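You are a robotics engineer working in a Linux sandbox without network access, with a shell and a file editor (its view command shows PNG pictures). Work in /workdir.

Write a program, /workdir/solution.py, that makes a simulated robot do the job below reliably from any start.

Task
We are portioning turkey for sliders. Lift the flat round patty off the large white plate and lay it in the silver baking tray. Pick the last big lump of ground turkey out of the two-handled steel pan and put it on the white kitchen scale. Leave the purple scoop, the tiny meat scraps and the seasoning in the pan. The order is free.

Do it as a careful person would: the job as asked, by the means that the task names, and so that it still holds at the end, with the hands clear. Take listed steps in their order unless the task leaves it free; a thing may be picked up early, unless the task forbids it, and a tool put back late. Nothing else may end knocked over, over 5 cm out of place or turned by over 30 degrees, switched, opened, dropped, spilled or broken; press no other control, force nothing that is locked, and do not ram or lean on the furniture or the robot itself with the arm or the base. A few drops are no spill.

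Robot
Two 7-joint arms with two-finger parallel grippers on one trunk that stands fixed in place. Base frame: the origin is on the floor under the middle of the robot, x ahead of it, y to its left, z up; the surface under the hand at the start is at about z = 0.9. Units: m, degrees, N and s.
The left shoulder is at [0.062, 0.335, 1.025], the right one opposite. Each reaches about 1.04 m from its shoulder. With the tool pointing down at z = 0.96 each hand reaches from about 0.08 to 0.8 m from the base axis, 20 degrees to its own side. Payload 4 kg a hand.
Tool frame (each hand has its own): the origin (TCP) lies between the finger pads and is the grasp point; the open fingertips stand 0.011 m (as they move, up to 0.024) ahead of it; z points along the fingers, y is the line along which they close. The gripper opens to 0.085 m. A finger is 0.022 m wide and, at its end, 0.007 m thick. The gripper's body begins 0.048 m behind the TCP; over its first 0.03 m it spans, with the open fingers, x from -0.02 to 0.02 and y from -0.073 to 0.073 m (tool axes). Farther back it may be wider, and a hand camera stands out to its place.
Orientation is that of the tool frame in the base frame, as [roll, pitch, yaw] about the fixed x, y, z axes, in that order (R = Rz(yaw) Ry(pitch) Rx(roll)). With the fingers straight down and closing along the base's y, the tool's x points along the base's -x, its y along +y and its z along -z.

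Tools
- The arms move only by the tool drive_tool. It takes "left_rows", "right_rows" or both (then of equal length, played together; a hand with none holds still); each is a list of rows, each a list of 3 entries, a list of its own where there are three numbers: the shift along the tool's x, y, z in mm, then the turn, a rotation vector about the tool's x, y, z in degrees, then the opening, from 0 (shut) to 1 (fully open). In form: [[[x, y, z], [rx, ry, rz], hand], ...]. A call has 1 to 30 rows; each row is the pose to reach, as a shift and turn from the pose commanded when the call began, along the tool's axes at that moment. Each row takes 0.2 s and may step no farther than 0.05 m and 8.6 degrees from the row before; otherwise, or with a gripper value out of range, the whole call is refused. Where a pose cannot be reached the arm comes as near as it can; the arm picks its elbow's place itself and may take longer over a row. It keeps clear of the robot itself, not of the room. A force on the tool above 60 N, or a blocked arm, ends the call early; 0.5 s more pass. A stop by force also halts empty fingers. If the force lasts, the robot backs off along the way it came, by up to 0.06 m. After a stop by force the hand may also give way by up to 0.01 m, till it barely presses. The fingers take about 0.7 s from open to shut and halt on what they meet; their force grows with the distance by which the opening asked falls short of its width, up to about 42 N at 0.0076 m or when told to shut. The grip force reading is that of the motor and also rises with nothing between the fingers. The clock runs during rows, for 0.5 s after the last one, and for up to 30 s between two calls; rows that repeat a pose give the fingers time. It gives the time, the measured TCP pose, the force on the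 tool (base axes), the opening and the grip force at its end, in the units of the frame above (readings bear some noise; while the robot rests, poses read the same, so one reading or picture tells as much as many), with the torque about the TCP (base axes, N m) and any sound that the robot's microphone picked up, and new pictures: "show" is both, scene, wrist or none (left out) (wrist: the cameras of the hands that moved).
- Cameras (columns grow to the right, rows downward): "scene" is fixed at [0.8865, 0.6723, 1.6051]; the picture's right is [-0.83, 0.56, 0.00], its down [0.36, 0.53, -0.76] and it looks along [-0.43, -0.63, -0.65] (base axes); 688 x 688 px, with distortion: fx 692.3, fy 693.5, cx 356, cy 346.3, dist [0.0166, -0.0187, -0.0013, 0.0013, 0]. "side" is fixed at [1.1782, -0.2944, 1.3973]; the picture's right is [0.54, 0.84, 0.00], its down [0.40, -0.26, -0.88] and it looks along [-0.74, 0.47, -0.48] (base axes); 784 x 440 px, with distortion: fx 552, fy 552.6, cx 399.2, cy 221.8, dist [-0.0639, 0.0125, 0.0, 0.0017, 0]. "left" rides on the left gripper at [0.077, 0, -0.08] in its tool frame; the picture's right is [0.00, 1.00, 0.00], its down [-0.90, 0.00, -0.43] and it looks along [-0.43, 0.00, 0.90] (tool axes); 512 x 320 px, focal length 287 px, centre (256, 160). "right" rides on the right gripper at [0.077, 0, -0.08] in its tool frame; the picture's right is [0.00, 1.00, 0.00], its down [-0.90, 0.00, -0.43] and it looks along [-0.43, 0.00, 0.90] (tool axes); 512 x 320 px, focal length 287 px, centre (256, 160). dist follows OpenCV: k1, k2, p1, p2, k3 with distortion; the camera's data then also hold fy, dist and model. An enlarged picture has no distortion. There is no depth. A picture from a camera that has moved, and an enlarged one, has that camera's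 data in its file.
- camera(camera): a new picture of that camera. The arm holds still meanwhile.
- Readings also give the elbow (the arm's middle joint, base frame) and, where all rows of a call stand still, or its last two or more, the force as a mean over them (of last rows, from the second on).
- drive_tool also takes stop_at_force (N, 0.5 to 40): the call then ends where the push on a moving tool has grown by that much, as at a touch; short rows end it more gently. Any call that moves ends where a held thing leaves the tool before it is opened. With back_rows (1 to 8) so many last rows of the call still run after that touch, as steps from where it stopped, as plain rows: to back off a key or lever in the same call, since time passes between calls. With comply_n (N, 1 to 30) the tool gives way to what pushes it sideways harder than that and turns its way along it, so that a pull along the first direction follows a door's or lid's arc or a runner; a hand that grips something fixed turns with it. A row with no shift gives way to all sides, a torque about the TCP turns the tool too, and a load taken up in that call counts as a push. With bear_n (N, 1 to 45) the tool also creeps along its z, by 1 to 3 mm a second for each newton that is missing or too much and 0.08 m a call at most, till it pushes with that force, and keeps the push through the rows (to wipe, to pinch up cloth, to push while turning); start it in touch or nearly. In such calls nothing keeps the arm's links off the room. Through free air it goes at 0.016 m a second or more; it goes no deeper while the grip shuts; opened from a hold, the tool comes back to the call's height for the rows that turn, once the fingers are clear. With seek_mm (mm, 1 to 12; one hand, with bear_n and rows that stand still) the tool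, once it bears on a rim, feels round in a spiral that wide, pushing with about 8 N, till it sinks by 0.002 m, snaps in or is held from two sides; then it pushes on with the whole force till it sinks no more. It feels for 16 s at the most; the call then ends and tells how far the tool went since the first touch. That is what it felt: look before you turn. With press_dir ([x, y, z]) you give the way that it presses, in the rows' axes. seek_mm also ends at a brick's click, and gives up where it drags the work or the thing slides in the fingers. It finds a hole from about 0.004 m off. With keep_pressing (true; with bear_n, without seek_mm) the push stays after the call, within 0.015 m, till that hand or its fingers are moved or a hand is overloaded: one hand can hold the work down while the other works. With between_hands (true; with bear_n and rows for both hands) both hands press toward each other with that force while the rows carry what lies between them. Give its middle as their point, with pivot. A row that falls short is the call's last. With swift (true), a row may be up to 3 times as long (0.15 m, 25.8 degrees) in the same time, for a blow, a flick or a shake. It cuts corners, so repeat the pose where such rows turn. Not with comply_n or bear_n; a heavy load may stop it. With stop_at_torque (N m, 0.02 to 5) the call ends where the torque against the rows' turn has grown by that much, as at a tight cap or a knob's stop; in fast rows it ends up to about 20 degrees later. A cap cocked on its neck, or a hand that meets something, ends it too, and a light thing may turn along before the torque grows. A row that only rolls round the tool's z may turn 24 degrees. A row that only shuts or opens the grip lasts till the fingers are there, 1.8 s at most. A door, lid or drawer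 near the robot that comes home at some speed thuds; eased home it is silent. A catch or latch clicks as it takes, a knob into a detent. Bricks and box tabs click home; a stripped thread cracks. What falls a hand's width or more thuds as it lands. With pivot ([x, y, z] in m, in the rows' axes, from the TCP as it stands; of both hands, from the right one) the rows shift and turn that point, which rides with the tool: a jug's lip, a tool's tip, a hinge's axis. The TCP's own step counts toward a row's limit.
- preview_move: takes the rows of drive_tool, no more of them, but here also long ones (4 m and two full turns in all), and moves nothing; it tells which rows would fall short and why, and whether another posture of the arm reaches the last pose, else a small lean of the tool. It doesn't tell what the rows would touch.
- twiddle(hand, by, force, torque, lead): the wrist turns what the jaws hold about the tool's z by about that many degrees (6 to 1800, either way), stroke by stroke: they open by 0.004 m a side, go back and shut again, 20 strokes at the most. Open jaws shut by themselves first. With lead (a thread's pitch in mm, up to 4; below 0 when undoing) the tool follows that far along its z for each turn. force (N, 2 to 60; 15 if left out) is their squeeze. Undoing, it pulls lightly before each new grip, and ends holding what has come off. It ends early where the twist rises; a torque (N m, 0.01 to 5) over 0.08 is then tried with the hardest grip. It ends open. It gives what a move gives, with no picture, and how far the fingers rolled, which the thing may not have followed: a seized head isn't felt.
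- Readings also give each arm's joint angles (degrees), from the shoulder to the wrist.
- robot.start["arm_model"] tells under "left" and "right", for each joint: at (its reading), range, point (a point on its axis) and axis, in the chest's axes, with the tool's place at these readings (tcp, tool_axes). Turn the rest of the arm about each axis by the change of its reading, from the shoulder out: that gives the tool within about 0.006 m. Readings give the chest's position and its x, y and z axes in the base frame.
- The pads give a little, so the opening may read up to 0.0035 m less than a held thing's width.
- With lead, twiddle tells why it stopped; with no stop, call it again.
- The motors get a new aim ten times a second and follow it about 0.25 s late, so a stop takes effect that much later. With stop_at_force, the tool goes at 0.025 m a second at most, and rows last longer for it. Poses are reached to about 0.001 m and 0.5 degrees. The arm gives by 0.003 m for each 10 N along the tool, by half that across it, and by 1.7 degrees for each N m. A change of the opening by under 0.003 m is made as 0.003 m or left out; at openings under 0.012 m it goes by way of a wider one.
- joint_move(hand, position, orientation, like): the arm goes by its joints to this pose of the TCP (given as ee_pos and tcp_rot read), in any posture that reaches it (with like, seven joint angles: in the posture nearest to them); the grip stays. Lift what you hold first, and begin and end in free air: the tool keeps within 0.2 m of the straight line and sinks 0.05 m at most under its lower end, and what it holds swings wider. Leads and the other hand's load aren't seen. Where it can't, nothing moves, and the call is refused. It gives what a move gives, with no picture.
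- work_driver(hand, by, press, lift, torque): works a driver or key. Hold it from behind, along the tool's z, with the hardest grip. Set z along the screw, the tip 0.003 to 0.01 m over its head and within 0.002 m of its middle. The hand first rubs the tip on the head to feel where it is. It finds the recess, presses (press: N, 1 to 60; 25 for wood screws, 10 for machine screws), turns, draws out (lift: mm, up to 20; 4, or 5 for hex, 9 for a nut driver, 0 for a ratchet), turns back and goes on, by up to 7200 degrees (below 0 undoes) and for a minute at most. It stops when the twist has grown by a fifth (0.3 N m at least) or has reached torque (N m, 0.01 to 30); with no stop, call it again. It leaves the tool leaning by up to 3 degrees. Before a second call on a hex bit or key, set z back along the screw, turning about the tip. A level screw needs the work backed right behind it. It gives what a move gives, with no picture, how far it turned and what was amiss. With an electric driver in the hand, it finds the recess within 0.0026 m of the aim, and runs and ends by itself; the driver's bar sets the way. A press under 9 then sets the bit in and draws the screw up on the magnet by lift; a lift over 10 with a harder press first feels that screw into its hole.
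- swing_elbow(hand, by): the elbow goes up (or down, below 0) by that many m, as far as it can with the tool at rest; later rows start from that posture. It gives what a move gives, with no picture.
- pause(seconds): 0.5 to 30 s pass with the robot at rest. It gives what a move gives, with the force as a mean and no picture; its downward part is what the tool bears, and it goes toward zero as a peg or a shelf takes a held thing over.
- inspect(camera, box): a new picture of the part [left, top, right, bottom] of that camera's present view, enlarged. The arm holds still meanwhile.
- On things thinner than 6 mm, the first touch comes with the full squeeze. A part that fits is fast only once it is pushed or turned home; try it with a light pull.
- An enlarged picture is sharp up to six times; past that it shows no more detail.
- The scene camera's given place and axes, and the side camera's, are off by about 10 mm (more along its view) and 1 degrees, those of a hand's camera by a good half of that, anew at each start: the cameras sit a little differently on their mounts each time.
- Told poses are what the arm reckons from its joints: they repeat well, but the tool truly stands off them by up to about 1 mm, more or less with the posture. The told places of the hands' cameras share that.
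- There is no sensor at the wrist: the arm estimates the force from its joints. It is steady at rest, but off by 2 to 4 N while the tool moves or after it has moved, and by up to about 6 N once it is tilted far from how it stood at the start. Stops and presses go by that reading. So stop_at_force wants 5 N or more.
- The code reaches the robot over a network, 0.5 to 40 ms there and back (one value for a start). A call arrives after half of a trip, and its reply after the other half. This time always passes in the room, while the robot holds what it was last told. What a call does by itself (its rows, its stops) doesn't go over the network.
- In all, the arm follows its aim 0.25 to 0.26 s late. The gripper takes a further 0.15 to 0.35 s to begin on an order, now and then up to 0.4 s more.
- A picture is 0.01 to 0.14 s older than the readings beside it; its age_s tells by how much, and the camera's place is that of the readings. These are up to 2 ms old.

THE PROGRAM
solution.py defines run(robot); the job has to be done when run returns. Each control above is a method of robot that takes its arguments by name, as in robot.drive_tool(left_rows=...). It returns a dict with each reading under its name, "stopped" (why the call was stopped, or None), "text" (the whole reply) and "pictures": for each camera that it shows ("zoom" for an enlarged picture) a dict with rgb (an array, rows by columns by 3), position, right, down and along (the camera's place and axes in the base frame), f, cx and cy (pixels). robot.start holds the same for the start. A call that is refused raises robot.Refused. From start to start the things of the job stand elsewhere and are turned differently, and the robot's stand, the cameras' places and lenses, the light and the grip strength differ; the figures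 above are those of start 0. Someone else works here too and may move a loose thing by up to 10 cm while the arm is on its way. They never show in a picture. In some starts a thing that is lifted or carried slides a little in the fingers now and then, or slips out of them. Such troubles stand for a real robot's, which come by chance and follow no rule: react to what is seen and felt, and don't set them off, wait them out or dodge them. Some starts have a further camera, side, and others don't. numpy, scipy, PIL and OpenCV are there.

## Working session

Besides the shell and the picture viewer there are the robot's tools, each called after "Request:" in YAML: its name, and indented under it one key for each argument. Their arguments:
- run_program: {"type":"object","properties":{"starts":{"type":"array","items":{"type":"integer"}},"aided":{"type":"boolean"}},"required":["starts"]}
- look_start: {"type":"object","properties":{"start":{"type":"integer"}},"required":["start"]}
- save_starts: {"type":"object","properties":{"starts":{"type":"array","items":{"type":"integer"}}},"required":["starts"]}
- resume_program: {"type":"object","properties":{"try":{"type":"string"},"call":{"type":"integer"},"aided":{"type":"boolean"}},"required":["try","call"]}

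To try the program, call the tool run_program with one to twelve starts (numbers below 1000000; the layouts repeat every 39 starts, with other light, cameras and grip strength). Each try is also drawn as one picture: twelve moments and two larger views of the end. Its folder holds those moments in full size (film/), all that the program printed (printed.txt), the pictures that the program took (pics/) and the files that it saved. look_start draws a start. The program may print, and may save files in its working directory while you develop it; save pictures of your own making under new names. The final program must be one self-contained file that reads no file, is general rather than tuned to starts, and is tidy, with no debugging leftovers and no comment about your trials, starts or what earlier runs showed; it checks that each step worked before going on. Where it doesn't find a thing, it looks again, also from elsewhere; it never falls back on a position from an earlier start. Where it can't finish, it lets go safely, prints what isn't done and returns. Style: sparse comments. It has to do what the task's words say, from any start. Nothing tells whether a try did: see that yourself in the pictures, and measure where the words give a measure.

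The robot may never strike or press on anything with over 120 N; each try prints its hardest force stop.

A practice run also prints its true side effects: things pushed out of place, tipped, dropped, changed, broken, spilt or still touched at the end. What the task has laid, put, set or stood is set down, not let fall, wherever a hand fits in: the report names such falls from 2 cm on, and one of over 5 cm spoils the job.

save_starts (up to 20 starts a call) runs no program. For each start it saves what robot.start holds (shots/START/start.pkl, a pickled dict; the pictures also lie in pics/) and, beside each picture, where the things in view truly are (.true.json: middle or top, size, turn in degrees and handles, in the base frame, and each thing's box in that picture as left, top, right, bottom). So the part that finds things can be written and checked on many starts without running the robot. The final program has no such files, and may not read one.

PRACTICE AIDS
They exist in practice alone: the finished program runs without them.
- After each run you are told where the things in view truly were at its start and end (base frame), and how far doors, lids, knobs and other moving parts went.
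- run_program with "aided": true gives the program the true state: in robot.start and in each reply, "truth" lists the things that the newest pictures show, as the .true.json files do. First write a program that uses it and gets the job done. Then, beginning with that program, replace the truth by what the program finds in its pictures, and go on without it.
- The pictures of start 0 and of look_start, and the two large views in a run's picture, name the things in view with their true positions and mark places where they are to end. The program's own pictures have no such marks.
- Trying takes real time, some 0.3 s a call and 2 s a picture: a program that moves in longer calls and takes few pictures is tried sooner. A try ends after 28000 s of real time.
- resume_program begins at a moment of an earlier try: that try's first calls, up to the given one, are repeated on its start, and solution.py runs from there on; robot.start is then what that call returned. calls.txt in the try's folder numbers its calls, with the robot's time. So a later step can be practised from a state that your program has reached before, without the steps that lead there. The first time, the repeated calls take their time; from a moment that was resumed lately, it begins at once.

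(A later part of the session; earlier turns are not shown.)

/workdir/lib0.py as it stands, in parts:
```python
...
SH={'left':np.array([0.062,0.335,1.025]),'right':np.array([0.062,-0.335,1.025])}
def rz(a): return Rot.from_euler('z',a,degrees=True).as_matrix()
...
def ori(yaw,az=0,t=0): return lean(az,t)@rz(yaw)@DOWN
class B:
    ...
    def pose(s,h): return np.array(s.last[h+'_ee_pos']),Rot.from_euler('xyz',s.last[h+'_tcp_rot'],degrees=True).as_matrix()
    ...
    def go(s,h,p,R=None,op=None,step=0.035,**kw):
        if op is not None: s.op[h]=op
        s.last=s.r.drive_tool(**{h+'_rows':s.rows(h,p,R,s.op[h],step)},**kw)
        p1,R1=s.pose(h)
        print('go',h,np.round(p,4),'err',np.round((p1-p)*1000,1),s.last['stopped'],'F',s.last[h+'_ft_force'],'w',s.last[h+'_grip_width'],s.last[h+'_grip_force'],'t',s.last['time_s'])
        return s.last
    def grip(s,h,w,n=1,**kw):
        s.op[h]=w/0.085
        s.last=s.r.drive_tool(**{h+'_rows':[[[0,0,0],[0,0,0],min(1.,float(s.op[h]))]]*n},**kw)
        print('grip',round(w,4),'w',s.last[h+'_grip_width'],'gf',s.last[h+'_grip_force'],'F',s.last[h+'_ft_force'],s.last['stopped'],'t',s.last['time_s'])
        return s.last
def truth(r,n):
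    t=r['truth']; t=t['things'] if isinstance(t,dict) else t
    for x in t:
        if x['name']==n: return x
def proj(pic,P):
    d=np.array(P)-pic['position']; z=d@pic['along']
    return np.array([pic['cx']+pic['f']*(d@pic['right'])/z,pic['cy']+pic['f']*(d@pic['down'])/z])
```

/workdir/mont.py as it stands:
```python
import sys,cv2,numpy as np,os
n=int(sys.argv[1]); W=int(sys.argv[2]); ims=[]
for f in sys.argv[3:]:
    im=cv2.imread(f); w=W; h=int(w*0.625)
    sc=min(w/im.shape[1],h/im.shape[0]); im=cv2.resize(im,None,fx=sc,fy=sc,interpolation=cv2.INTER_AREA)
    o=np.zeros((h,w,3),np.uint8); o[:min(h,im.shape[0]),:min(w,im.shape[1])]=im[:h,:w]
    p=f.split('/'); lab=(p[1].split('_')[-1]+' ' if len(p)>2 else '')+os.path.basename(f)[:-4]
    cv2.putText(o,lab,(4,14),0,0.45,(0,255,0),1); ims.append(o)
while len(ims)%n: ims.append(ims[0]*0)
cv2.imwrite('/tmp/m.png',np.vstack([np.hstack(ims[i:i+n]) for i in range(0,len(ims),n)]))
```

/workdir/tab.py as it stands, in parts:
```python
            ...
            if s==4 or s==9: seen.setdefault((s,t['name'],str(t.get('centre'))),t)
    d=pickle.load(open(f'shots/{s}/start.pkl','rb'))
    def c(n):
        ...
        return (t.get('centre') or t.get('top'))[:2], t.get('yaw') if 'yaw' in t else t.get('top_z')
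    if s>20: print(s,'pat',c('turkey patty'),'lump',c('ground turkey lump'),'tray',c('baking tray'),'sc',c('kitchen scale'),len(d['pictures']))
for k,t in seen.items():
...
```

Request:
run_program:
  starts: [2]
  aided: true

```text
start 2: the program ran to its end; ended at 42 s after 25 calls; force stops 0; side effects: none; picture: runs/005_start2/film.png
truly, at the start (base frame, m): turkey patty middle [0.695, -0.102, 0.915]; baking tray middle [0.4, 0.311, 0.909], turned -94.0 degrees; ground turkey lump middle [0.783, 0.197, 0.936]; kitchen scale pan top [0.38, -0.112, 0.918], turned 0.0 degrees; kitchen scale middle [0.38, -0.13, 0.909], turned 0.0 degrees; kitchen scale tare button middle [0.435, -0.216, 0.919], slid to -0.0 (shut 0.0, open 0.002); white patty plate middle [0.64, -0.134, 0.912], turned -90.0 degrees; purple portion scoop middle [0.654, 0.127, 0.984], turned 45.0 degrees
truly, at the end (base frame, m): turkey patty middle [0.399, 0.26, 0.914]; baking tray middle [0.4, 0.311, 0.909], turned -94.0 degrees; ground turkey lump middle [0.783, 0.197, 0.936]; kitchen scale pan top [0.38, -0.112, 0.918], turned 0.0 degrees; ground turkey scrap middle [0.665, 0.256, 0.935]; purple portion scoop middle [0.654, 0.127, 0.984], turned 45.0 degrees; ground turkey scrap middle [0.694, 0.263, 0.923]; steel mixing pan middle [0.751, 0.2, 0.969], turned -90.0 degrees; bamboo chopping board middle [0.756, 0.221, 0.908], turned -90.0 degrees; kitchen scale middle [0.38, -0.13, 0.909], turned 0.0 degrees; slider bun middle [0.68, 0.725, 0.922]
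truly, parts that move: kitchen scale tare button slides from 0 (shut) to 2 (open) mm: -0 at the start, -0 to -0 on the way, -0 at the end; dial turns from 0 (shut) to 355 (open) degrees: 0 at the start, 0 to 0 on the way, 0 at the end
go left [0.35 0.6  1.17] err [ 0.2  0.6 -0.6] None F [0.5, 0.2, 0.2] w 0.0853 0.1 t 3.0
go right [ 0.675 -0.102  1.   ] err [ 0.3  0.2 -0.5] None F [0.1, 2.5, 0.5] w 0.0853 0.1 t 6.0
go right [ 0.695 -0.102  0.935] err [-0.2  0.   0.4] None F [0.2, 2.1, 2.5] w 0.0853 0.0 t 6.9
go right [ 0.695 -0.102  0.91 ] err [-0.8  0.   8.5] stopped in row 7 (right hand): the force on the tool changed by as much as was asked; the commanded pose now lies on the row's line, as far along as the tool got F [-1.0, 1.2, 3.3] w 0.0853 0.5 t 8.9
touch [ 0.6942 -0.102   0.9185]
go right [ 0.695  -0.102   0.9285] err [ 0.7 -0.1  0.6] None F [-0.2, 0.4, 0.6] w 0.0853 0.0 t 9.6
grip 0.064 w 0.0645 gf 0.3 F [-0.2, 1.8, 1.2] None t 11.1
grip 0.0609 w 0.0605 gf 0.4 F [-0.1, 1.9, 1.4] None t 12.4
grip 0.0578 w 0.0575 gf 0.5 F [-0.2, 1.8, 1.5] None t 13.7
grip 0.0547 w 0.0548 gf 1.0 F [0.0, 1.7, 1.6] None t 15.0
grip 0.0516 w 0.0512 gf 1.0 F [-0.2, 1.0, 3.1] None t 16.3
grip 0.0485 w 0.0487 gf 1.7 F [-0.6, 1.1, 2.7] None t 17.6
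grip 0.0454 w 0.0451 gf 2.7 F [0.5, 1.5, 2.3] None t 18.9
grip 0.0423 w 0.0407 gf 2.9 F [0.4, 0.6, 2.5] None t 20.2
grip 0.0392 w 0.0367 gf 3.0 F [0.4, 0.4, 3.2] None t 21.5
grip 0.0361 w 0.0367 gf 3.1 F [0.5, 0.4, 3.1] None t 22.4
2.6 0.0367
2.9 0.0367
2.9 0.0367
grip 0.0361 w 0.0367 gf 3.1 F [0.4, 0.4, 3.1] None t 27.6
     [0.694, -0.102, 0.917] 0.929
go right [ 0.695 -0.102  0.94 ] err [ 0.6 -0.7 -1.4] None F [0.8, -0.3, 0.2] w 0.0359 0.8 t 29.5
     [0.694, -0.103, 0.924] 0.936
go right [ 0.675 -0.102  0.98 ] err [-0.5  0.7 -1.3] None F [0.0, 1.2, 0.4] w 0.0359 0.8 t 31.8
     [0.673, -0.102, 0.963] 0.976
go right [0.4   0.261 0.98 ] err [ 2.3  1.7 -1. ] None F [0.5, 1.6, -0.2] w 0.0359 0.8 t 37.0
     [0.401, 0.262, 0.963] 0.975
go right [0.4   0.261 0.93 ] err [ 0.5 -0.4  0.3] None F [-1.6, 0.5, 0.0] w 0.0359 1.0 t 38.5
     [0.399, 0.26, 0.914] 0.927
grip 0.085 w 0.0853 gf 0.0 F [-1.0, 0.2, 0.3] None t 40.2
     [0.399, 0.26, 0.914] 0.925
go right [0.4   0.261 1.   ] err [-1.   0.  -0.6] None F [-1.5, 1.7, 0.3] w 0.0853 0.0 t 41.5
     [0.399, 0.26, 0.914] 0.925
```

```bash
cd /workdir; P=runs/005_start2/pics; python mont.py 3 512 $(ls $P/*_right.png | tail -n +2 | head -7 | sed '6d')
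```

```text
(no output)
```

View /tmp/m.png

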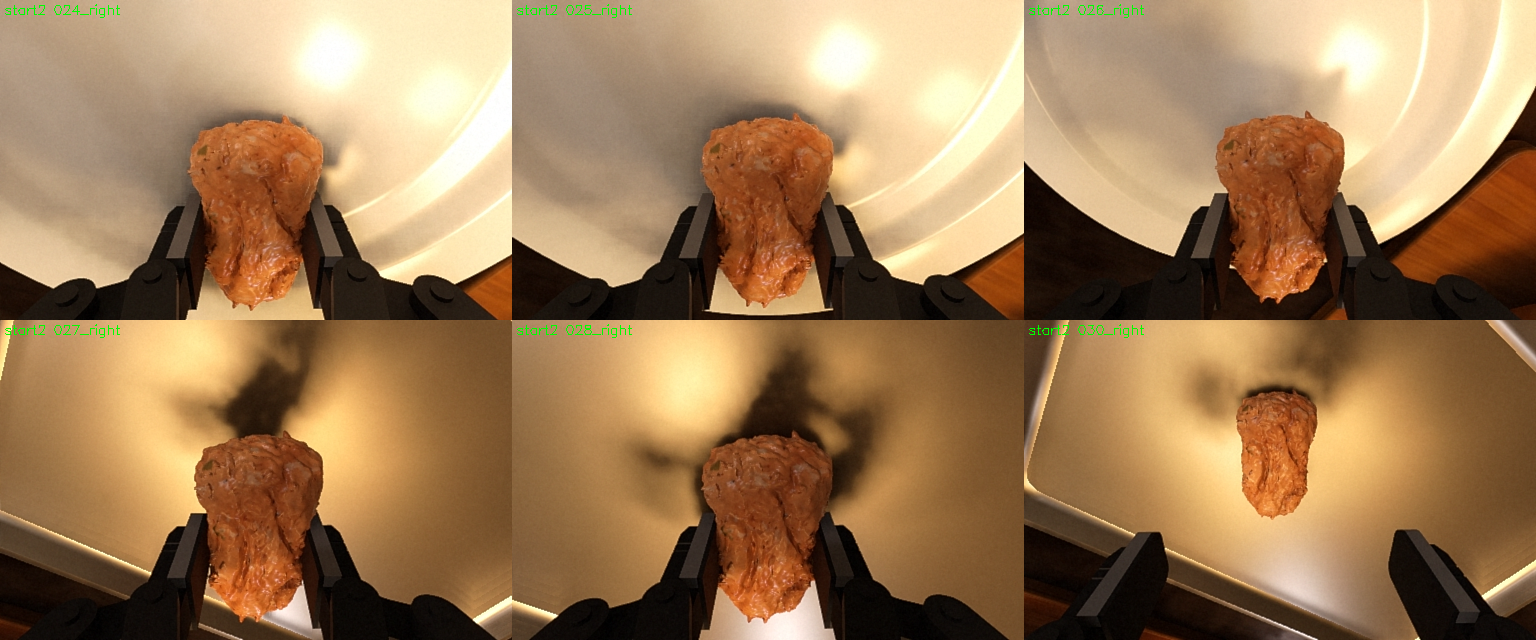

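```bash
cd /workdir; cat >> lib0.py <<'E'
def tip(w): return 0.011+np.sqrt(0.0575**2-(0.037-(0.085-w)/2)**2)-0.044
def startno(robot):
    import hashlib
    return hashlib.md5(str(np.round(robot.start['pictures']['scene']['position'],4).tolist()).encode()).hexdigest()[:6]
E
python - <<'E'
import pickle,hashlib,numpy as np
K={}
for s in range(39):
    d=pickle.load(open(f'shots/{s}/start.pkl','rb'))
    K[hashlib.md5(str(np.round(d['pictures']['scene']['position'],4).tolist()).encode()).hexdigest()[:6]]=s
open('lib0.py','a').write('KEY='+repr(K)+'\n')
E
cat lib0.py > solution.py; cat >> solution.py <<'E'
import io,contextlib
def run(robot):
    s=KEY[startno(robot)]
    W,clear={9:(0.054,0.0005),13:(0.051,0.0005),20:(0.048,0.0005),23:(0.045,0.0005),24:(0.048,0.003),27:(0.042,0.0005)}[s]
    out=[]
    with contextlib.redirect_stdout(io.StringIO()):
        b=B(robot)
        pat=np.array(truth(robot.start,'turkey patty')['centre']); pl=np.array(truth(robot.start,'white patty plate')['centre'])
        tray=np.array(truth(robot.start,'baking tray')['centre'])
        def tp(r):
            t=truth(r,'turkey patty')
            out.append((np.round((np.array(t['centre'])-r['right_ee_pos'])*1000).tolist() if t else None,r['right_grip_width'],r['right_grip_force'],r['stopped']))
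        az=np.degrees(np.arctan2(*(pat-pl)[1::-1]))
        R=ori(az,az,0)
        b.go('left',[0.35,0.6,1.17],ori(20))
        b.go('right',[pat[0]-0.02,pat[1],1.0],R)
        b.go('right',[pat[0],pat[1],0.935],R)
        b.go('right',[pat[0],pat[1],0.91],R,step=0.004,stop_at_force=6)
        p,_=b.pose('right'); out.append(p)
        b.go('right',[pat[0],pat[1],p[2]+clear+tip(W)-tip(0.085)],R)
        b.grip('right',0.066)
        tp(b.grip('right',W,2,show='wrist'))
        tp(b.go('right',[pat[0],pat[1],0.945],R,step=0.003,show='wrist'))
        tp(b.go('right',[pat[0]-0.02,pat[1],0.97],R,step=0.01,show='wrist'))
        tp(b.go('right',[tray[0],tray[1]-0.05,0.97],R,step=0.02,show='wrist'))
        tp(b.go('right',[tray[0],tray[1]-0.05,0.93],R,step=0.01,show='wrist'))
        b.grip('right',0.085,2)
        b.go('right',[tray[0],tray[1]-0.05,1.0],R,step=0.02,show='wrist')
    print(W,clear,*out,sep='\n')
E
```

```text
(no output)
```

Request:
run_program:
  starts: [9,13,20,23,24,27]
  aided: true

```text
start 9: the program ran to its end; ended at 24 s after 13 calls; force stops 0; side effects: none; picture: runs/006_start9/film.png
truly, at the start (base frame, m): turkey patty middle [0.645, -0.152, 0.915]; baking tray middle [0.327, 0.197, 0.909], turned 86.0 degrees; ground turkey lump middle [0.733, 0.148, 0.936]; kitchen scale pan top [0.33, -0.162, 0.918], turned 0.0 degrees; kitchen scale middle [0.33, -0.18, 0.909], turned 0.0 degrees; kitchen scale tare button middle [0.385, -0.266, 0.919], slid to -0.0 (shut 0.0, open 0.002); purple portion scoop middle [0.604, 0.077, 0.984], turned 45.0 degrees; white patty plate middle [0.59, -0.183, 0.912], turned -90.0 degrees; ground turkey scrap middle [0.615, 0.206, 0.935]; parsley leaf middle [0.632, 0.181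, 0.92], turned -90.0 degrees; ground turkey scrap middle [0.644, 0.213, 0.923]; onion bit middle [0.654, 0.1, 0.921], turned -90.0 degrees; parsley leaf middle [0.652, 0.079, 0.92], turned -90.0 degrees; parsley leaf middle [0.661, 0.082, 0.92], turned -90.0 degrees; steel mixing pan middle [0.701, 0.15, 0.969], turned -90.0 degrees; parsley leaf middle [0.672, 0.074, 0.92], turned -90.0 degrees
truly, at the end (base frame, m): turkey patty middle [0.53, -0.041, 0.918]; baking tray middle [0.327, 0.197, 0.909], turned 86.0 degrees; ground turkey lump middle [0.733, 0.148, 0.936]; kitchen scale pan top [0.33, -0.162, 0.918], turned 0.0 degrees; purple portion scoop middle [0.604, 0.077, 0.984], turned 45.0 degrees; ground turkey scrap middle [0.615, 0.206, 0.935]; parsley leaf middle [0.632, 0.181, 0.92], turned -90.0 degrees; ground turkey scrap middle [0.644, 0.213, 0.923]; kitchen scale middle [0.33, -0.18, 0.909], turned 0.0 degrees; onion bit middle [0.654, 0.1, 0.921], turned -90.0 degrees; parsley leaf middle [0.652, 0.079, 0.92], turned -90.0 degrees; parsley leaf middle [0.661, 0.082, 0.92], turned -90.0 degrees; parsley leaf middle [0.672, 0.074, 0.92], turned -90.0 degrees; parsley leaf middle [0.682, 0.238, 0.92], turned -90.0 degrees; steel mixing pan middle [0.701, 0.15, 0.969], turned -90.0 degrees; slider bun middle [0.63, 0.675, 0.922]
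truly, parts that move: kitchen scale tare button slides from 0 (shut) to 2 (open) mm: -0 at the start, -0 to -0 on the way, -0 at the end
0.054
0.0005
[ 0.645  -0.1516  0.9181]
([-1.0, -0.0, -12.0], 0.0516, 1.2, None)
([-0.0, 0.0, -18.0], 0.0513, 0.0, None)
([0.0, 0.0, -21.0], 0.0513, 0.0, None)
([203.0, -188.0, -51.0], 0.054, 0.0, None)
([203.0, -188.0, -12.0], 0.054, 0.1, None)

start 13: the program ran to its end; ended at 25 s after 13 calls; force stops 0; side effects: none; picture: runs/006_start13/film.png
truly, at the start (base frame, m): turkey patty middle [0.645, -0.102, 0.915]; baking tray middle [0.339, 0.235, 0.909], turned -95.0 degrees; ground turkey lump middle [0.733, 0.197, 0.936]; kitchen scale pan top [0.33, -0.112, 0.918], turned 0.0 degrees; kitchen scale tare button middle [0.385, -0.216, 0.919], slid to -0.0 (shut 0.0, open 0.002); kitchen scale middle [0.33, -0.13, 0.909], turned 0.0 degrees; white patty plate middle [0.59, -0.134, 0.912], turned -90.0 degrees; purple portion scoop middle [0.604, 0.127, 0.984], turned 45.0 degrees; parsley leaf middle [0.652, 0.128, 0.92], turned -90.0 degrees; parsley leaf middle [0.662, 0.131, 0.92], turned -90.0 degrees; parsley leaf middle [0.672, 0.124, 0.92], turned -90.0 degrees; onion bit middle [0.654, 0.15, 0.921], turned -90.0 degrees; ground turkey scrap middle [0.615, 0.256, 0.935]; parsley leaf middle [0.632, 0.231, 0.92], turned -90.0 degrees; ground turkey scrap middle [0.644, 0.263, 0.923]; steel mixing pan middle [0.701, 0.2, 0.969], turned -90.0 degrees
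truly, at the end (base frame, m): turkey patty middle [0.475, 0.053, 0.917]; baking tray middle [0.339, 0.235, 0.909], turned -95.0 degrees; ground turkey lump middle [0.733, 0.197, 0.936]; kitchen scale pan top [0.33, -0.112, 0.918], turned 0.0 degrees; purple portion scoop middle [0.604, 0.127, 0.984], turned 45.0 degrees; ground turkey scrap middle [0.615, 0.256, 0.935]; parsley leaf middle [0.632, 0.231, 0.92], turned -90.0 degrees; ground turkey scrap middle [0.644, 0.263, 0.923]; kitchen scale middle [0.33, -0.13, 0.909], turned 0.0 degrees; onion bit middle [0.654, 0.15, 0.921], turned -90.0 degrees; parsley leaf middle [0.652, 0.128, 0.92], turned -90.0 degrees; parsley leaf middle [0.662, 0.131, 0.92], turned -90.0 degrees; parsley leaf middle [0.672, 0.124, 0.92], turned -90.0 degrees; onion bit middle [0.67, 0.27, 0.921], turned -90.0 degrees; steel mixing pan middle [0.701, 0.2, 0.969], turned -90.0 degrees; parsley leaf middle [0.682, 0.287, 0.92], turned -90.0 degrees
truly, parts that move: kitchen scale tare button slides from 0 (shut) to 2 (open) mm: -0 at the start, -0 to -0 on the way, -0 at the end
0.051
0.0005
[ 0.6448 -0.1024  0.9178]
([-1.0, -1.0, -12.0], 0.0487, 1.8, None)
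([-1.0, -0.0, -16.0], 0.0485, 0.4, None)
([-1.0, 0.0, -19.0], 0.0485, 0.7, None)
([34.0, -30.0, -53.0], 0.0511, 0.1, 'stopped in row 14 (right hand): the held thing left the tool; the commanded pose is now the measured one')
([136.0, -132.0, -13.0], 0.0511, 0.0, None)

start 20: the program ran to its end; ended at 27 s after 13 calls; force stops 0; side effects: none; picture: runs/006_start20/film.png
truly, at the start (base frame, m): turkey patty middle [0.645, -0.152, 0.915]; baking tray middle [0.301, 0.16, 0.909], turned -94.0 degrees; ground turkey lump middle [0.733, 0.147, 0.936]; kitchen scale pan top [0.33, -0.162, 0.918], turned 0.0 degrees; kitchen scale middle [0.33, -0.18, 0.909], turned 0.0 degrees; kitchen scale tare button middle [0.385, -0.266, 0.919], slid to -0.0 (shut 0.0, open 0.002); purple portion scoop middle [0.604, 0.077, 0.984], turned 45.0 degrees; white patty plate middle [0.59, -0.184, 0.912], turned -90.0 degrees; ground turkey scrap middle [0.615, 0.206, 0.935]; ground turkey scrap middle [0.644, 0.213, 0.923]; steel mixing pan middle [0.701, 0.15, 0.969], turned -90.0 degrees; parsley leaf middle [0.672, 0.074, 0.92], turned -90.0 degrees; parsley leaf middle [0.682, 0.237, 0.92], turned -90.0 degrees
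truly, at the end (base frame, m): turkey patty middle [0.526, -0.037, 0.914]; baking tray middle [0.301, 0.16, 0.909], turned -94.0 degrees; ground turkey lump middle [0.733, 0.147, 0.936]; kitchen scale pan top [0.33, -0.162, 0.918], turned 0.0 degrees; kitchen scale middle [0.33, -0.18, 0.909], turned 0.0 degrees; purple portion scoop middle [0.604, 0.077, 0.984], turned 45.0 degrees; ground turkey scrap middle [0.615, 0.206, 0.935]; ground turkey scrap middle [0.644, 0.213, 0.923]; parsley leaf middle [0.672, 0.074, 0.92], turned -90.0 degrees; kitchen scale tare button middle [0.385, -0.266, 0.919], slid to -0.0 (shut 0.0, open 0.002); steel mixing pan middle [0.701, 0.15, 0.969], turned -90.0 degrees; parsley leaf middle [0.682, 0.237, 0.92], turned -90.0 degrees; bamboo chopping board middle [0.706, 0.171, 0.908], turned -90.0 degrees; white patty plate middle [0.59, -0.184, 0.912], turned -90.0 degrees
truly, parts that move: kitchen scale tare button slides from 0 (shut) to 2 (open) mm: -0 at the start, -0 to -0 on the way, -0 at the end
0.048
0.0005
[ 0.6452 -0.1539  0.9171]
([-1.0, -0.0, -12.0], 0.0484, 1.2, None)
([-1.0, -0.0, -15.0], 0.048, 1.1, None)
([-1.0, -0.0, -18.0], 0.048, 0.3, None)
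([52.0, -8.0, -55.0], 0.048, 0.2, 'stopped in row 10 (right hand): the held thing left the tool; the commanded pose is now the measured one')
([225.0, -147.0, -16.0], 0.048, 0.1, None)

start 23: the program ran to its end; ended at 25 s after 13 calls; force stops 0; side effects: none; picture: runs/006_start23/film.png
truly, at the start (base frame, m): turkey patty middle [0.645, -0.152, 0.915]; baking tray middle [0.301, 0.254, 0.909], turned 95.0 degrees; ground turkey lump middle [0.733, 0.147, 0.936]; kitchen scale pan top [0.33, -0.162, 0.918], turned 0.0 degrees; kitchen scale middle [0.33, -0.18, 0.909], turned 0.0 degrees; kitchen scale tare button middle [0.385, -0.266, 0.919], slid to -0.0 (shut 0.0, open 0.002); white patty plate middle [0.59, -0.184, 0.912], turned -90.0 degrees; purple portion scoop middle [0.604, 0.077, 0.984], turned 45.0 degrees; ground turkey scrap middle [0.615, 0.206, 0.935]; steel mixing pan middle [0.701, 0.15, 0.969], turned -90.0 degrees; ground turkey scrap middle [0.644, 0.213, 0.923]; patty press middle [0.735, -0.405, 0.937], turned -90.0 degrees
truly, at the end (base frame, m): turkey patty middle [0.301, 0.204, 0.913]; baking tray middle [0.301, 0.254, 0.909], turned 95.0 degrees; ground turkey lump middle [0.733, 0.147, 0.936]; kitchen scale pan top [0.33, -0.162, 0.918], turned 0.0 degrees; ground turkey scrap middle [0.615, 0.206, 0.935]; purple portion scoop middle [0.604, 0.077, 0.984], turned 45.0 degrees; ground turkey scrap middle [0.644, 0.213, 0.923]; slider bun middle [0.63, 0.675, 0.922]; kitchen scale middle [0.33, -0.18, 0.909], turned 0.0 degrees; side plate middle [0.63, 0.715, 0.91], turned -90.0 degrees; slider bun middle [0.63, 0.754, 0.922]; steel mixing pan middle [0.701, 0.15, 0.969], turned -90.0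 degrees; bamboo chopping board middle [0.706, 0.171, 0.908], turned -90.0 degrees
truly, parts that move: kitchen scale tare button slides from 0 (shut) to 2 (open) mm: -0 at the start, -0 to -0 on the way, -0 at the end
0.045
0.0005
[ 0.6447 -0.1522  0.9177]
([-1.0, 1.0, -13.0], 0.0448, 2.1, None)
([-0.0, -1.0, -15.0], 0.0445, 1.0, None)
([-1.0, 0.0, -17.0], 0.0445, 1.0, None)
([-1.0, -0.0, -22.0], 0.0445, 0.0, None)
([-1.0, -1.0, -18.0], 0.0445, 0.8, None)

start 24: the program crashed; ended at 15 s after 11 calls; force stops 0; side effects: none; picture: runs/006_start24/film.png
truly, at the start (base frame, m): turkey patty middle [0.645, -0.102, 0.915]; baking tray middle [0.304, 0.225, 0.909], turned -93.0 degrees; ground turkey lump middle [0.733, 0.197, 0.936]; kitchen scale pan top [0.33, -0.112, 0.918], turned 0.0 degrees; kitchen scale tare button middle [0.385, -0.216, 0.919], slid to -0.0 (shut 0.0, open 0.002); kitchen scale middle [0.33, -0.13, 0.909], turned 0.0 degrees; white patty plate middle [0.59, -0.134, 0.912], turned -90.0 degrees; purple portion scoop middle [0.604, 0.127, 0.984], turned 45.0 degrees; ground turkey scrap middle [0.615, 0.256, 0.935]; ground turkey scrap middle [0.644, 0.263, 0.923]; steel mixing pan middle [0.701, 0.2, 0.969], turned -90.0 degrees; parsley leaf middle [0.652, 0.128, 0.92], turned -90.0 degrees; parsley leaf middle [0.662, 0.131, 0.92], turned -90.0 degrees; parsley leaf middle [0.682, 0.287, 0.92], turned -90.0 degrees; parsley leaf middle [0.672, 0.124, 0.92], turned -90.0 degrees; bamboo chopping board middle [0.706, 0.221, 0.908], turned -90.0 degrees
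truly, at the end (base frame, m): turkey patty middle [0.629, -0.097, 0.915]; baking tray middle [0.304, 0.225, 0.909], turned -93.0 degrees; ground turkey lump middle [0.733, 0.197, 0.936]; kitchen scale pan top [0.33, -0.112, 0.918], turned 0.0 degrees; white patty plate middle [0.59, -0.134, 0.912], turned -90.0 degrees; purple portion scoop middle [0.604, 0.127, 0.984], turned 45.0 degrees; parsley leaf middle [0.652, 0.128, 0.92], turned -90.0 degrees; parsley leaf middle [0.672, 0.124, 0.92], turned -90.0 degrees; parsley leaf middle [0.662, 0.131, 0.92], turned -90.0 degrees; kitchen scale tare button middle [0.385, -0.216, 0.919], slid to -0.0 (shut 0.0, open 0.002); kitchen scale middle [0.33, -0.13, 0.909], turned 0.0 degrees; steel mixing pan middle [0.701, 0.2, 0.969], turned -90.0 degrees; patty press middle [0.735, -0.355, 0.937], turned -90.0 degrees; bamboo chopping board middle [0.706, 0.221, 0.908], turned -90.0 degrees; parsley leaf middle [0.759, 0.206, 0.92], turned -90.0 degrees; ground turkey scrap middle [0.615, 0.256, 0.935]
truly, parts that move: kitchen scale tare button slides from 0 (shut) to 2 (open) mm: -0 at the start, -0 to -0 on the way, -0 at the end
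Traceback (most recent call last):
  File "solution.py", line 66, in run
    tp(b.go('right',[tray[0],tray[1]-0.05,0.93],R,step=0.01,show='wrist'))
       ~~~~^^^^^^^^^^^^^^^^^^^^^^^^^^^^^^^^^^^^^^^^^^^^^^^^^^^^^^^^^^^^^^
  File "solution.py", line 20, in go
    s.last=s.r.drive_tool(**{h+'_rows':s.rows(h,p,R,s.op[h],step)},**kw)
           ~~~~~~~~~~~~~~^^^^^^^^^^^^^^^^^^^^^^^^^^^^^^^^^^^^^^^^^^^^^^^
Refused: the rows must be a list of 1 to 30 entries

start 27: the program ran to its end; ended at 25 s after 13 calls; force stops 0; side effects: none; picture: runs/006_start27/film.png
truly, at the start (base frame, m): turkey patty middle [0.645, -0.152, 0.915]; baking tray middle [0.357, 0.244, 0.909], turned -90.0 degrees; ground turkey lump middle [0.733, 0.147, 0.936]; kitchen scale pan top [0.33, -0.162, 0.918], turned 0.0 degrees; kitchen scale middle [0.33, -0.18, 0.909], turned 0.0 degrees; kitchen scale tare button middle [0.385, -0.266, 0.919], slid to -0.0 (shut 0.0, open 0.002); purple portion scoop middle [0.604, 0.077, 0.984], turned 45.0 degrees; ground turkey scrap middle [0.615, 0.206, 0.935]; white patty plate middle [0.59, -0.184, 0.912], turned -90.0 degrees; ground turkey scrap middle [0.644, 0.213, 0.923]; steel mixing pan middle [0.701, 0.15, 0.969], turned -90.0 degrees; parsley leaf middle [0.682, 0.237, 0.92], turned -90.0 degrees
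truly, at the end (base frame, m): turkey patty middle [0.356, 0.194, 0.913]; baking tray middle [0.357, 0.244, 0.909], turned -90.0 degrees; ground turkey lump middle [0.733, 0.147, 0.936]; kitchen scale pan top [0.33, -0.162, 0.918], turned 0.0 degrees; ground turkey scrap middle [0.615, 0.206, 0.935]; purple portion scoop middle [0.604, 0.077, 0.984], turned 45.0 degrees; ground turkey scrap middle [0.644, 0.213, 0.923]; parsley leaf middle [0.682, 0.237, 0.92], turned -90.0 degrees; steel mixing pan middle [0.701, 0.15, 0.969], turned -90.0 degrees; bamboo chopping board middle [0.706, 0.171, 0.908], turned -90.0 degrees; slider bun middle [0.63, 0.675, 0.922]; kitchen scale middle [0.33, -0.18, 0.909], turned 0.0 degrees; side plate middle [0.63, 0.715, 0.91], turned -90.0 degrees; slider bun middle [0.63, 0.754, 0.922]
truly, parts that move: kitchen scale tare button slides from 0 (shut) to 2 (open) mm: -0 at the start, -0 to -0 on the way, -0 at the end
0.042
0.0005
[ 0.6446 -0.1524  0.9176]
([-0.0, -1.0, -13.0], 0.0433, 2.4, None)
([-1.0, -0.0, -15.0], 0.0425, 1.1, None)
([-1.0, -1.0, -16.0], 0.0425, 0.9, None)
([-1.0, -0.0, -19.0], 0.0425, 1.1, None)
([-1.0, 0.0, -18.0], 0.0425, 0.8, None)
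```

```bash
cd /workdir; cat > fing.py <<'E'
import pickle,numpy as np,cv2
from scipy.spatial.transform import Rotation as Rot
ims=[]
for s in range(39):
    d=pickle.load(open(f'shots/{s}/start.pkl','rb'))
    for h in ('left','right'):
        p=d['pictures'][h]; R=Rot.from_euler('xyz',d[h+'_tcp_rot'],degrees=True).as_matrix(); t=np.array(d[h+'_ee_pos'])
        if s<10 : print(s,h,np.round(R.T@(p['position']-t),4),np.round(R.T@p['along'],3),p['f'],p['cx'],p['cy'],p['rgb'].shape,p.get('dist'))
        if h=='left' and s<12:
            im=np.clip((p['rgb'][:,:,::-1]/255.)**0.6*255,0,255).astype(np.uint8).copy()
            for sx in (-1,1):
                for sy in (-1,1):
                    P=t+R@np.array([0.011*sx,0.0425*sy,0.011])-p['position']; z=P@p['along']
                    cv2.circle(im,(int(p['cx']+p['f']*(P@p['right'])/z),int(p['cy']+p['f']*(P@p['down'])/z)),2,(0,255,0),-1)
            ims.append(im[170:])
cv2.imwrite('/tmp/m.png',np.vstack([np.hstack(ims[i:i+3]) for i in range(0,12,3)]))
E
python fing.py
```

```text
0 left [ 0.0772 -0.0003 -0.0789] [-0.43  -0.001  0.903] 287.4 256.0 160.0 (320, 512, 3) None
0 right [ 0.0756  0.0007 -0.08  ] [-0.429 -0.002  0.903] 287.4 256.0 160.0 (320, 512, 3) None
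1 left [ 0.077   0.0007 -0.0791] [-0.429 -0.     0.903] 287.4 256.0 160.0 (320, 512, 3) None
1 right [ 0.0782 -0.0007 -0.08  ] [-0.429 -0.001  0.904] 287.4 256.0 160.0 (320, 512, 3) None
2 left [ 0.0768  0.0003 -0.0793] [-0.432  0.001  0.902] 287.4 256.0 160.0 (320, 512, 3) None
2 right [ 0.0776 -0.0007 -0.0796] [-0.431  0.     0.902] 287.4 256.0 160.0 (320, 512, 3) None
3 left [ 0.0766 -0.0003 -0.0792] [-0.43   0.001  0.903] 287.4 256.0 160.0 (320, 512, 3) None
3 right [ 0.0767  0.0013 -0.0801] [-0.431 -0.     0.902] 287.4 256.0 160.0 (320, 512, 3) None
4 left [ 0.0766 -0.0003 -0.0794] [-0.431  0.     0.903] 287.4 256.0 160.0 (320, 512, 3) None
4 right [ 0.077   0.0013 -0.0801] [-0.431 -0.     0.902] 287.4 256.0 160.0 (320, 512, 3) None
5 left [ 0.0779 -0.0003 -0.0784] [-0.43   0.     0.903] 287.4 256.0 160.0 (320, 512, 3) None
5 right [ 0.0766  0.0013 -0.0801] [-0.429  0.001  0.903] 287.4 256.0 160.0 (320, 512, 3) None
6 left [ 0.0772  0.0005 -0.0792] [-0.431 -0.001  0.903] 287.4 256.0 160.0 (320, 512, 3) None
6 right [ 0.0774 -0.0008 -0.0802] [-0.43  -0.002  0.903] 287.4 256.0 160.0 (320, 512, 3) None
7 left [ 0.0765  0.0002 -0.0791] [-0.431  0.     0.902] 287.4 256.0 160.0 (320, 512, 3) None
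7 right [ 0.0779  0.     -0.0803] [-0.432 -0.001  0.902] 287.4 256.0 160.0 (320, 512, 3) None
8 left [ 0.0774 -0.0002 -0.079 ] [-0.43  -0.     0.903] 287.4 256.0 160.0 (320, 512, 3) None
8 right [ 0.0755  0.0001 -0.0801] [-0.43  -0.     0.903] 287.4 256.0 160.0 (320, 512, 3) None
9 left [ 0.0765 -0.0007 -0.079 ] [-0.429  0.     0.903] 287.4 256.0 160.0 (320, 512, 3) None
9 right [ 0.0767  0.0012 -0.08  ] [-0.429 -0.001  0.903] 287.4 256.0 160.0 (320, 512, 3) None
```

View /tmp/m.png

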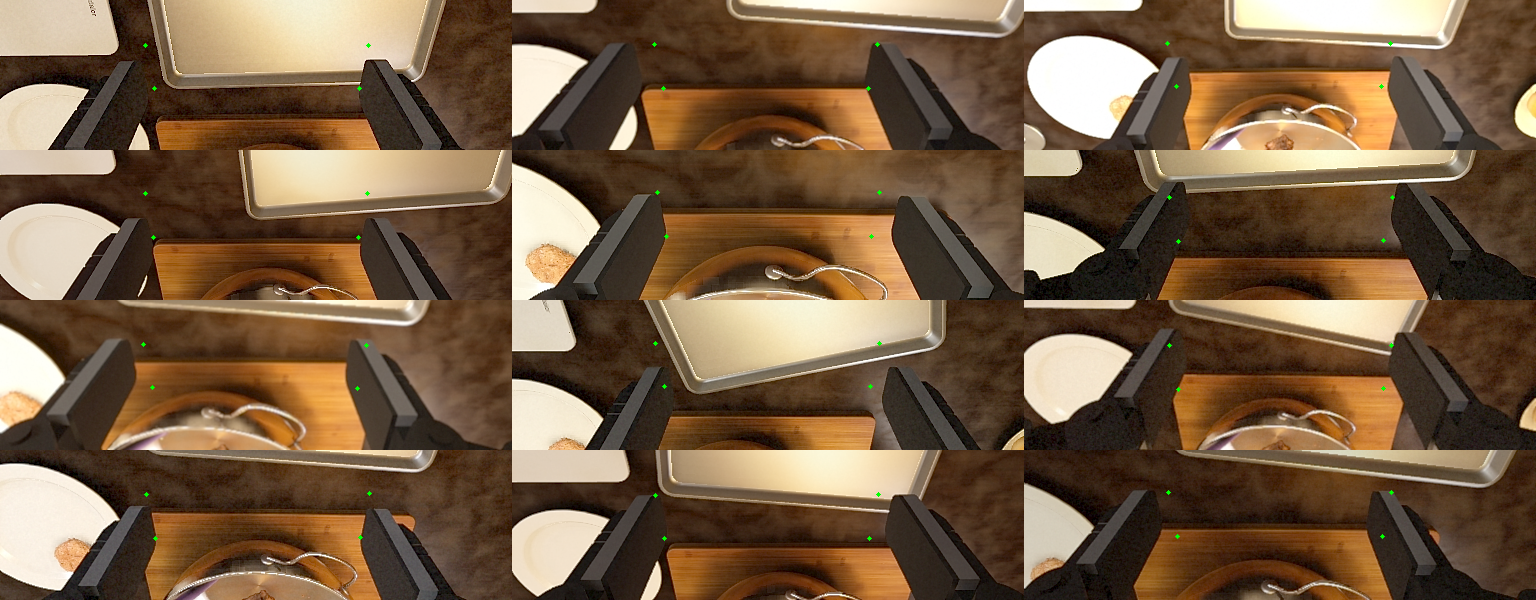

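```bash
cd /workdir; cat >> lib0.py <<'E'
def reach(h,p,yaw,lim=0.705):
    d=np.array(p)-SH[h]; az=np.degrees(np.arctan2(d[1],d[0]))
    for t in range(0,60):
        R=ori(yaw,az,t)
        if np.linalg.norm(d-0.3095*R[:,2])<lim: break
    return R,t
E
cat lib0.py > solution.py; cat >> solution.py <<'E'
def run(robot):
    b=B(robot); h='left'
    L=np.array(truth(robot.start,'ground turkey lump')['centre']); sc=np.array(truth(robot.start,'kitchen scale pan')['top'])
    def tp(r):
        t=truth(r,'ground turkey lump')
        if t: print('    ',np.round((np.array(t['centre'])-r['left_ee_pos'])*1000),t['centre'],t['top_z'])
    def pair(P,R,s=64):
        for sgn in (-1,1):
            b.go(h,P+R[:,1]*0.015*sgn,R); robot.pause(seconds=0.5)
            pic=robot.camera(camera=h)['pictures'][h]; u,v=proj(pic,L)
            robot.inspect(camera=h,box=[int(u-s*1.6),int(v-s),int(u+s*1.6),int(v+s)])
    b.go('right',[0.3,-0.6,1.15],ori(0))
    P=L+[-0.12,0,0.19]; R,t=reach(h,P,0); print(t); pair(P,R)
    R,t=reach(h,L,112); print(t)
    P=L-R[:,2]*0.16; b.go(h,P,R)
    P=L-R[:,2]*0.07; pair(P,R,80)
    b.go(h,L-R[:,2]*0.04,R,op=0.06/0.085,show='wrist')
    tp(b.go(h,L+[0,0,0.01],R,step=0.01,stop_at_force=6,show='wrist'))
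    for w in np.arange(0.036,0.014,-0.0031):
        r=b.grip(h,w,2)
    tp(b.grip(h,w,1,show='wrist'))
    tp(b.go(h,L-R[:,2]*0.15,R,step=0.02,show='wrist'))
    for i in range(2):
        robot.pause(seconds=4); tp(b.grip(h,w,1,show='wrist'))
    R2=rz(-45)@R
    tp(b.go(h,sc+[0,0,0.15],R2,show='wrist'))
    tp(b.go(h,sc+[0,0,0.028],R2,step=0.02,show='both'))
    b.grip(h,0.055,2)
    tp(b.go(h,sc+[0,0,0.028]-0.08*R2[:,2],R2,step=0.02,show='both'))
E
```

```text
(no output)
```

Request:
run_program:
  starts: [0]
  aided: true

```text
start 0: the program ran to its end; ended at 53 s after 38 calls; force stops 0; side effects: scoop was pushed out of place; picture: runs/007_start0/film.png
truly, at the start (base frame, m): turkey patty middle [0.745, -0.102, 0.915]; baking tray middle [0.441, 0.227, 0.909], turned -89.0 degrees; ground turkey lump middle [0.833, 0.197, 0.936]; kitchen scale pan top [0.43, -0.112, 0.918], turned 0.0 degrees; kitchen scale tare button middle [0.485, -0.216, 0.919], slid to -0.0 (shut 0.0, open 0.002); kitchen scale middle [0.43, -0.13, 0.909], turned 0.0 degrees; white patty plate middle [0.69, -0.134, 0.912], turned -90.0 degrees; purple portion scoop middle [0.704, 0.127, 0.984], turned 45.0 degrees
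truly, at the end (base frame, m): turkey patty middle [0.745, -0.102, 0.915]; baking tray middle [0.441, 0.227, 0.909], turned -89.0 degrees; ground turkey lump middle [0.398, -0.061, 0.928]; kitchen scale pan top [0.43, -0.112, 0.918], turned 0.0 degrees; kitchen scale middle [0.43, -0.13, 0.909], turned 0.0 degrees; kitchen scale tare button middle [0.485, -0.216, 0.919], slid to -0.0 (shut 0.0, open 0.002); white patty plate middle [0.69, -0.134, 0.912], turned -90.0 degrees
truly, parts that move: kitchen scale tare button slides from 0 (shut) to 2 (open) mm: -0 at the start, -0 to -0 on the way, -0 at the end
go right [ 0.3  -0.6   1.15] err [-1.2 -0.1  0.1] None F [0.2, 0.6, -0.6] w 0.0851 0.1 t 4.1
16
go left [0.7129 0.182  1.1269] err [-0.5  0.1  0.6] None F [-0.4, 2.0, -0.1] w 0.0851 0.0 t 6.8
go left [0.7131 0.212  1.1251] err [ 0.4  0.2 -0. ] None F [1.5, 1.5, 0.7] w 0.0851 0.0 t 8.8
21
go left [0.7766 0.2071 1.0854] err [-0.3 -0.4 -0.5] None F [-0.2, 2.4, 1.0] w 0.0851 0.0 t 13.9
go left [0.8214 0.2072 1.0059] err [-0.3  0.8 -0.4] None F [-0.1, 1.5, 0.8] w 0.0851 0.1 t 15.2
go left [0.7952 0.1957 0.9968] err [ 0.4  0.5 -0.3] None F [2.9, 1.2, 0.2] w 0.0851 0.2 t 17.0
go left [0.8189 0.1995 0.9733] err [-0.1 -0.7  0.3] None F [0.8, -1.0, 1.6] w 0.0605 0.2 t 19.3
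go left [0.833 0.197 0.946] err [-1.8  0.4  4.1] stopped in row 4 (left hand): the force on the tool changed by as much as was asked; the commanded pose now lies on the row's line, as far along as the tool got F [0.8, 1.5, 1.2] w 0.0605 0.1 t 21.4
     [  2.  -0. -14.] [0.833, 0.197, 0.936] 0.958
grip 0.036 w 0.0364 gf 0.2 F [1.1, 1.9, 1.0] None t 22.7
grip 0.0329 w 0.0331 gf 0.3 F [1.1, 1.9, 0.4] None t 24.1
grip 0.0298 w 0.0304 gf 0.6 F [1.2, 1.8, 0.3] None t 25.5
grip 0.0267 w 0.0265 gf 0.5 F [1.2, 1.7, 0.5] None t 27.0
grip 0.0236 w 0.0236 gf 0.7 F [1.2, 1.6, 0.5] None t 28.1
grip 0.0205 w 0.02 gf 2.4 F [1.1, 1.8, 0.5] None t 29.4
grip 0.0174 w 0.018 gf 3.3 F [1.3, 0.6, 1.5] None t 30.5
grip 0.0143 w 0.0151 gf 5.0 F [1.0, 1.7, 0.7] None t 31.7
grip 0.0143 w 0.0148 gf 4.4 F [0.7, 1.5, 0.4] None t 32.4
     [  4.   1. -13.] [0.835, 0.198, 0.937] 0.961
go left [0.7801 0.2065 1.076 ] err [-0.3  0.6 -1. ] None F [0.4, 1.1, -0.2] w 0.0144 3.2 t 34.3
     [  4.   1. -13.] [0.784, 0.208, 1.062] 1.085
grip 0.0143 w 0.0144 gf 2.2 F [-0.2, 0.7, 1.4] None t 39.6
     [  4.   2. -14.] [0.784, 0.208, 1.062] 1.086
grip 0.0143 w 0.0144 gf 2.7 F [-0.2, 0.7, 1.4] None t 44.8
     [  4.   2. -14.] [0.784, 0.208, 1.062] 1.086
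go left [ 0.43  -0.112  1.068] err [-1.5  1.2 -0.4] None F [0.6, 1.0, -0.4] w 0.0144 2.4 t 48.1
     [  4.  -2. -14.] [0.432, -0.113, 1.054] 1.077
go left [ 0.43  -0.112  0.946] err [-0.1 -0.7  1.6] None F [2.0, 2.9, 5.7] w 0.0148 2.8 t 50.1
     [  3.  -2. -13.] [0.433, -0.115, 0.935] 0.958
grip 0.055 w 0.0547 gf 0.2 F [1.2, 2.1, 3.0] None t 51.6
go left [ 0.4136 -0.0885  1.0207] err [-0.1  1.4 -1.5] None F [0.3, 1.0, -1.2] w 0.0547 0.1 t 53.0
     [-15.  26. -91.] [0.398, -0.061, 0.928] 0.941
```

```bash
cd /workdir; P=runs/007_start0/pics; python mont.py 4 400 $(ls $P/*_left.png $P/*zoom.png | sort | tail -n +2 | sed '3d;7d;14d') $(ls $P/*scene.png | tail -1)
```

```text
(no output)
```

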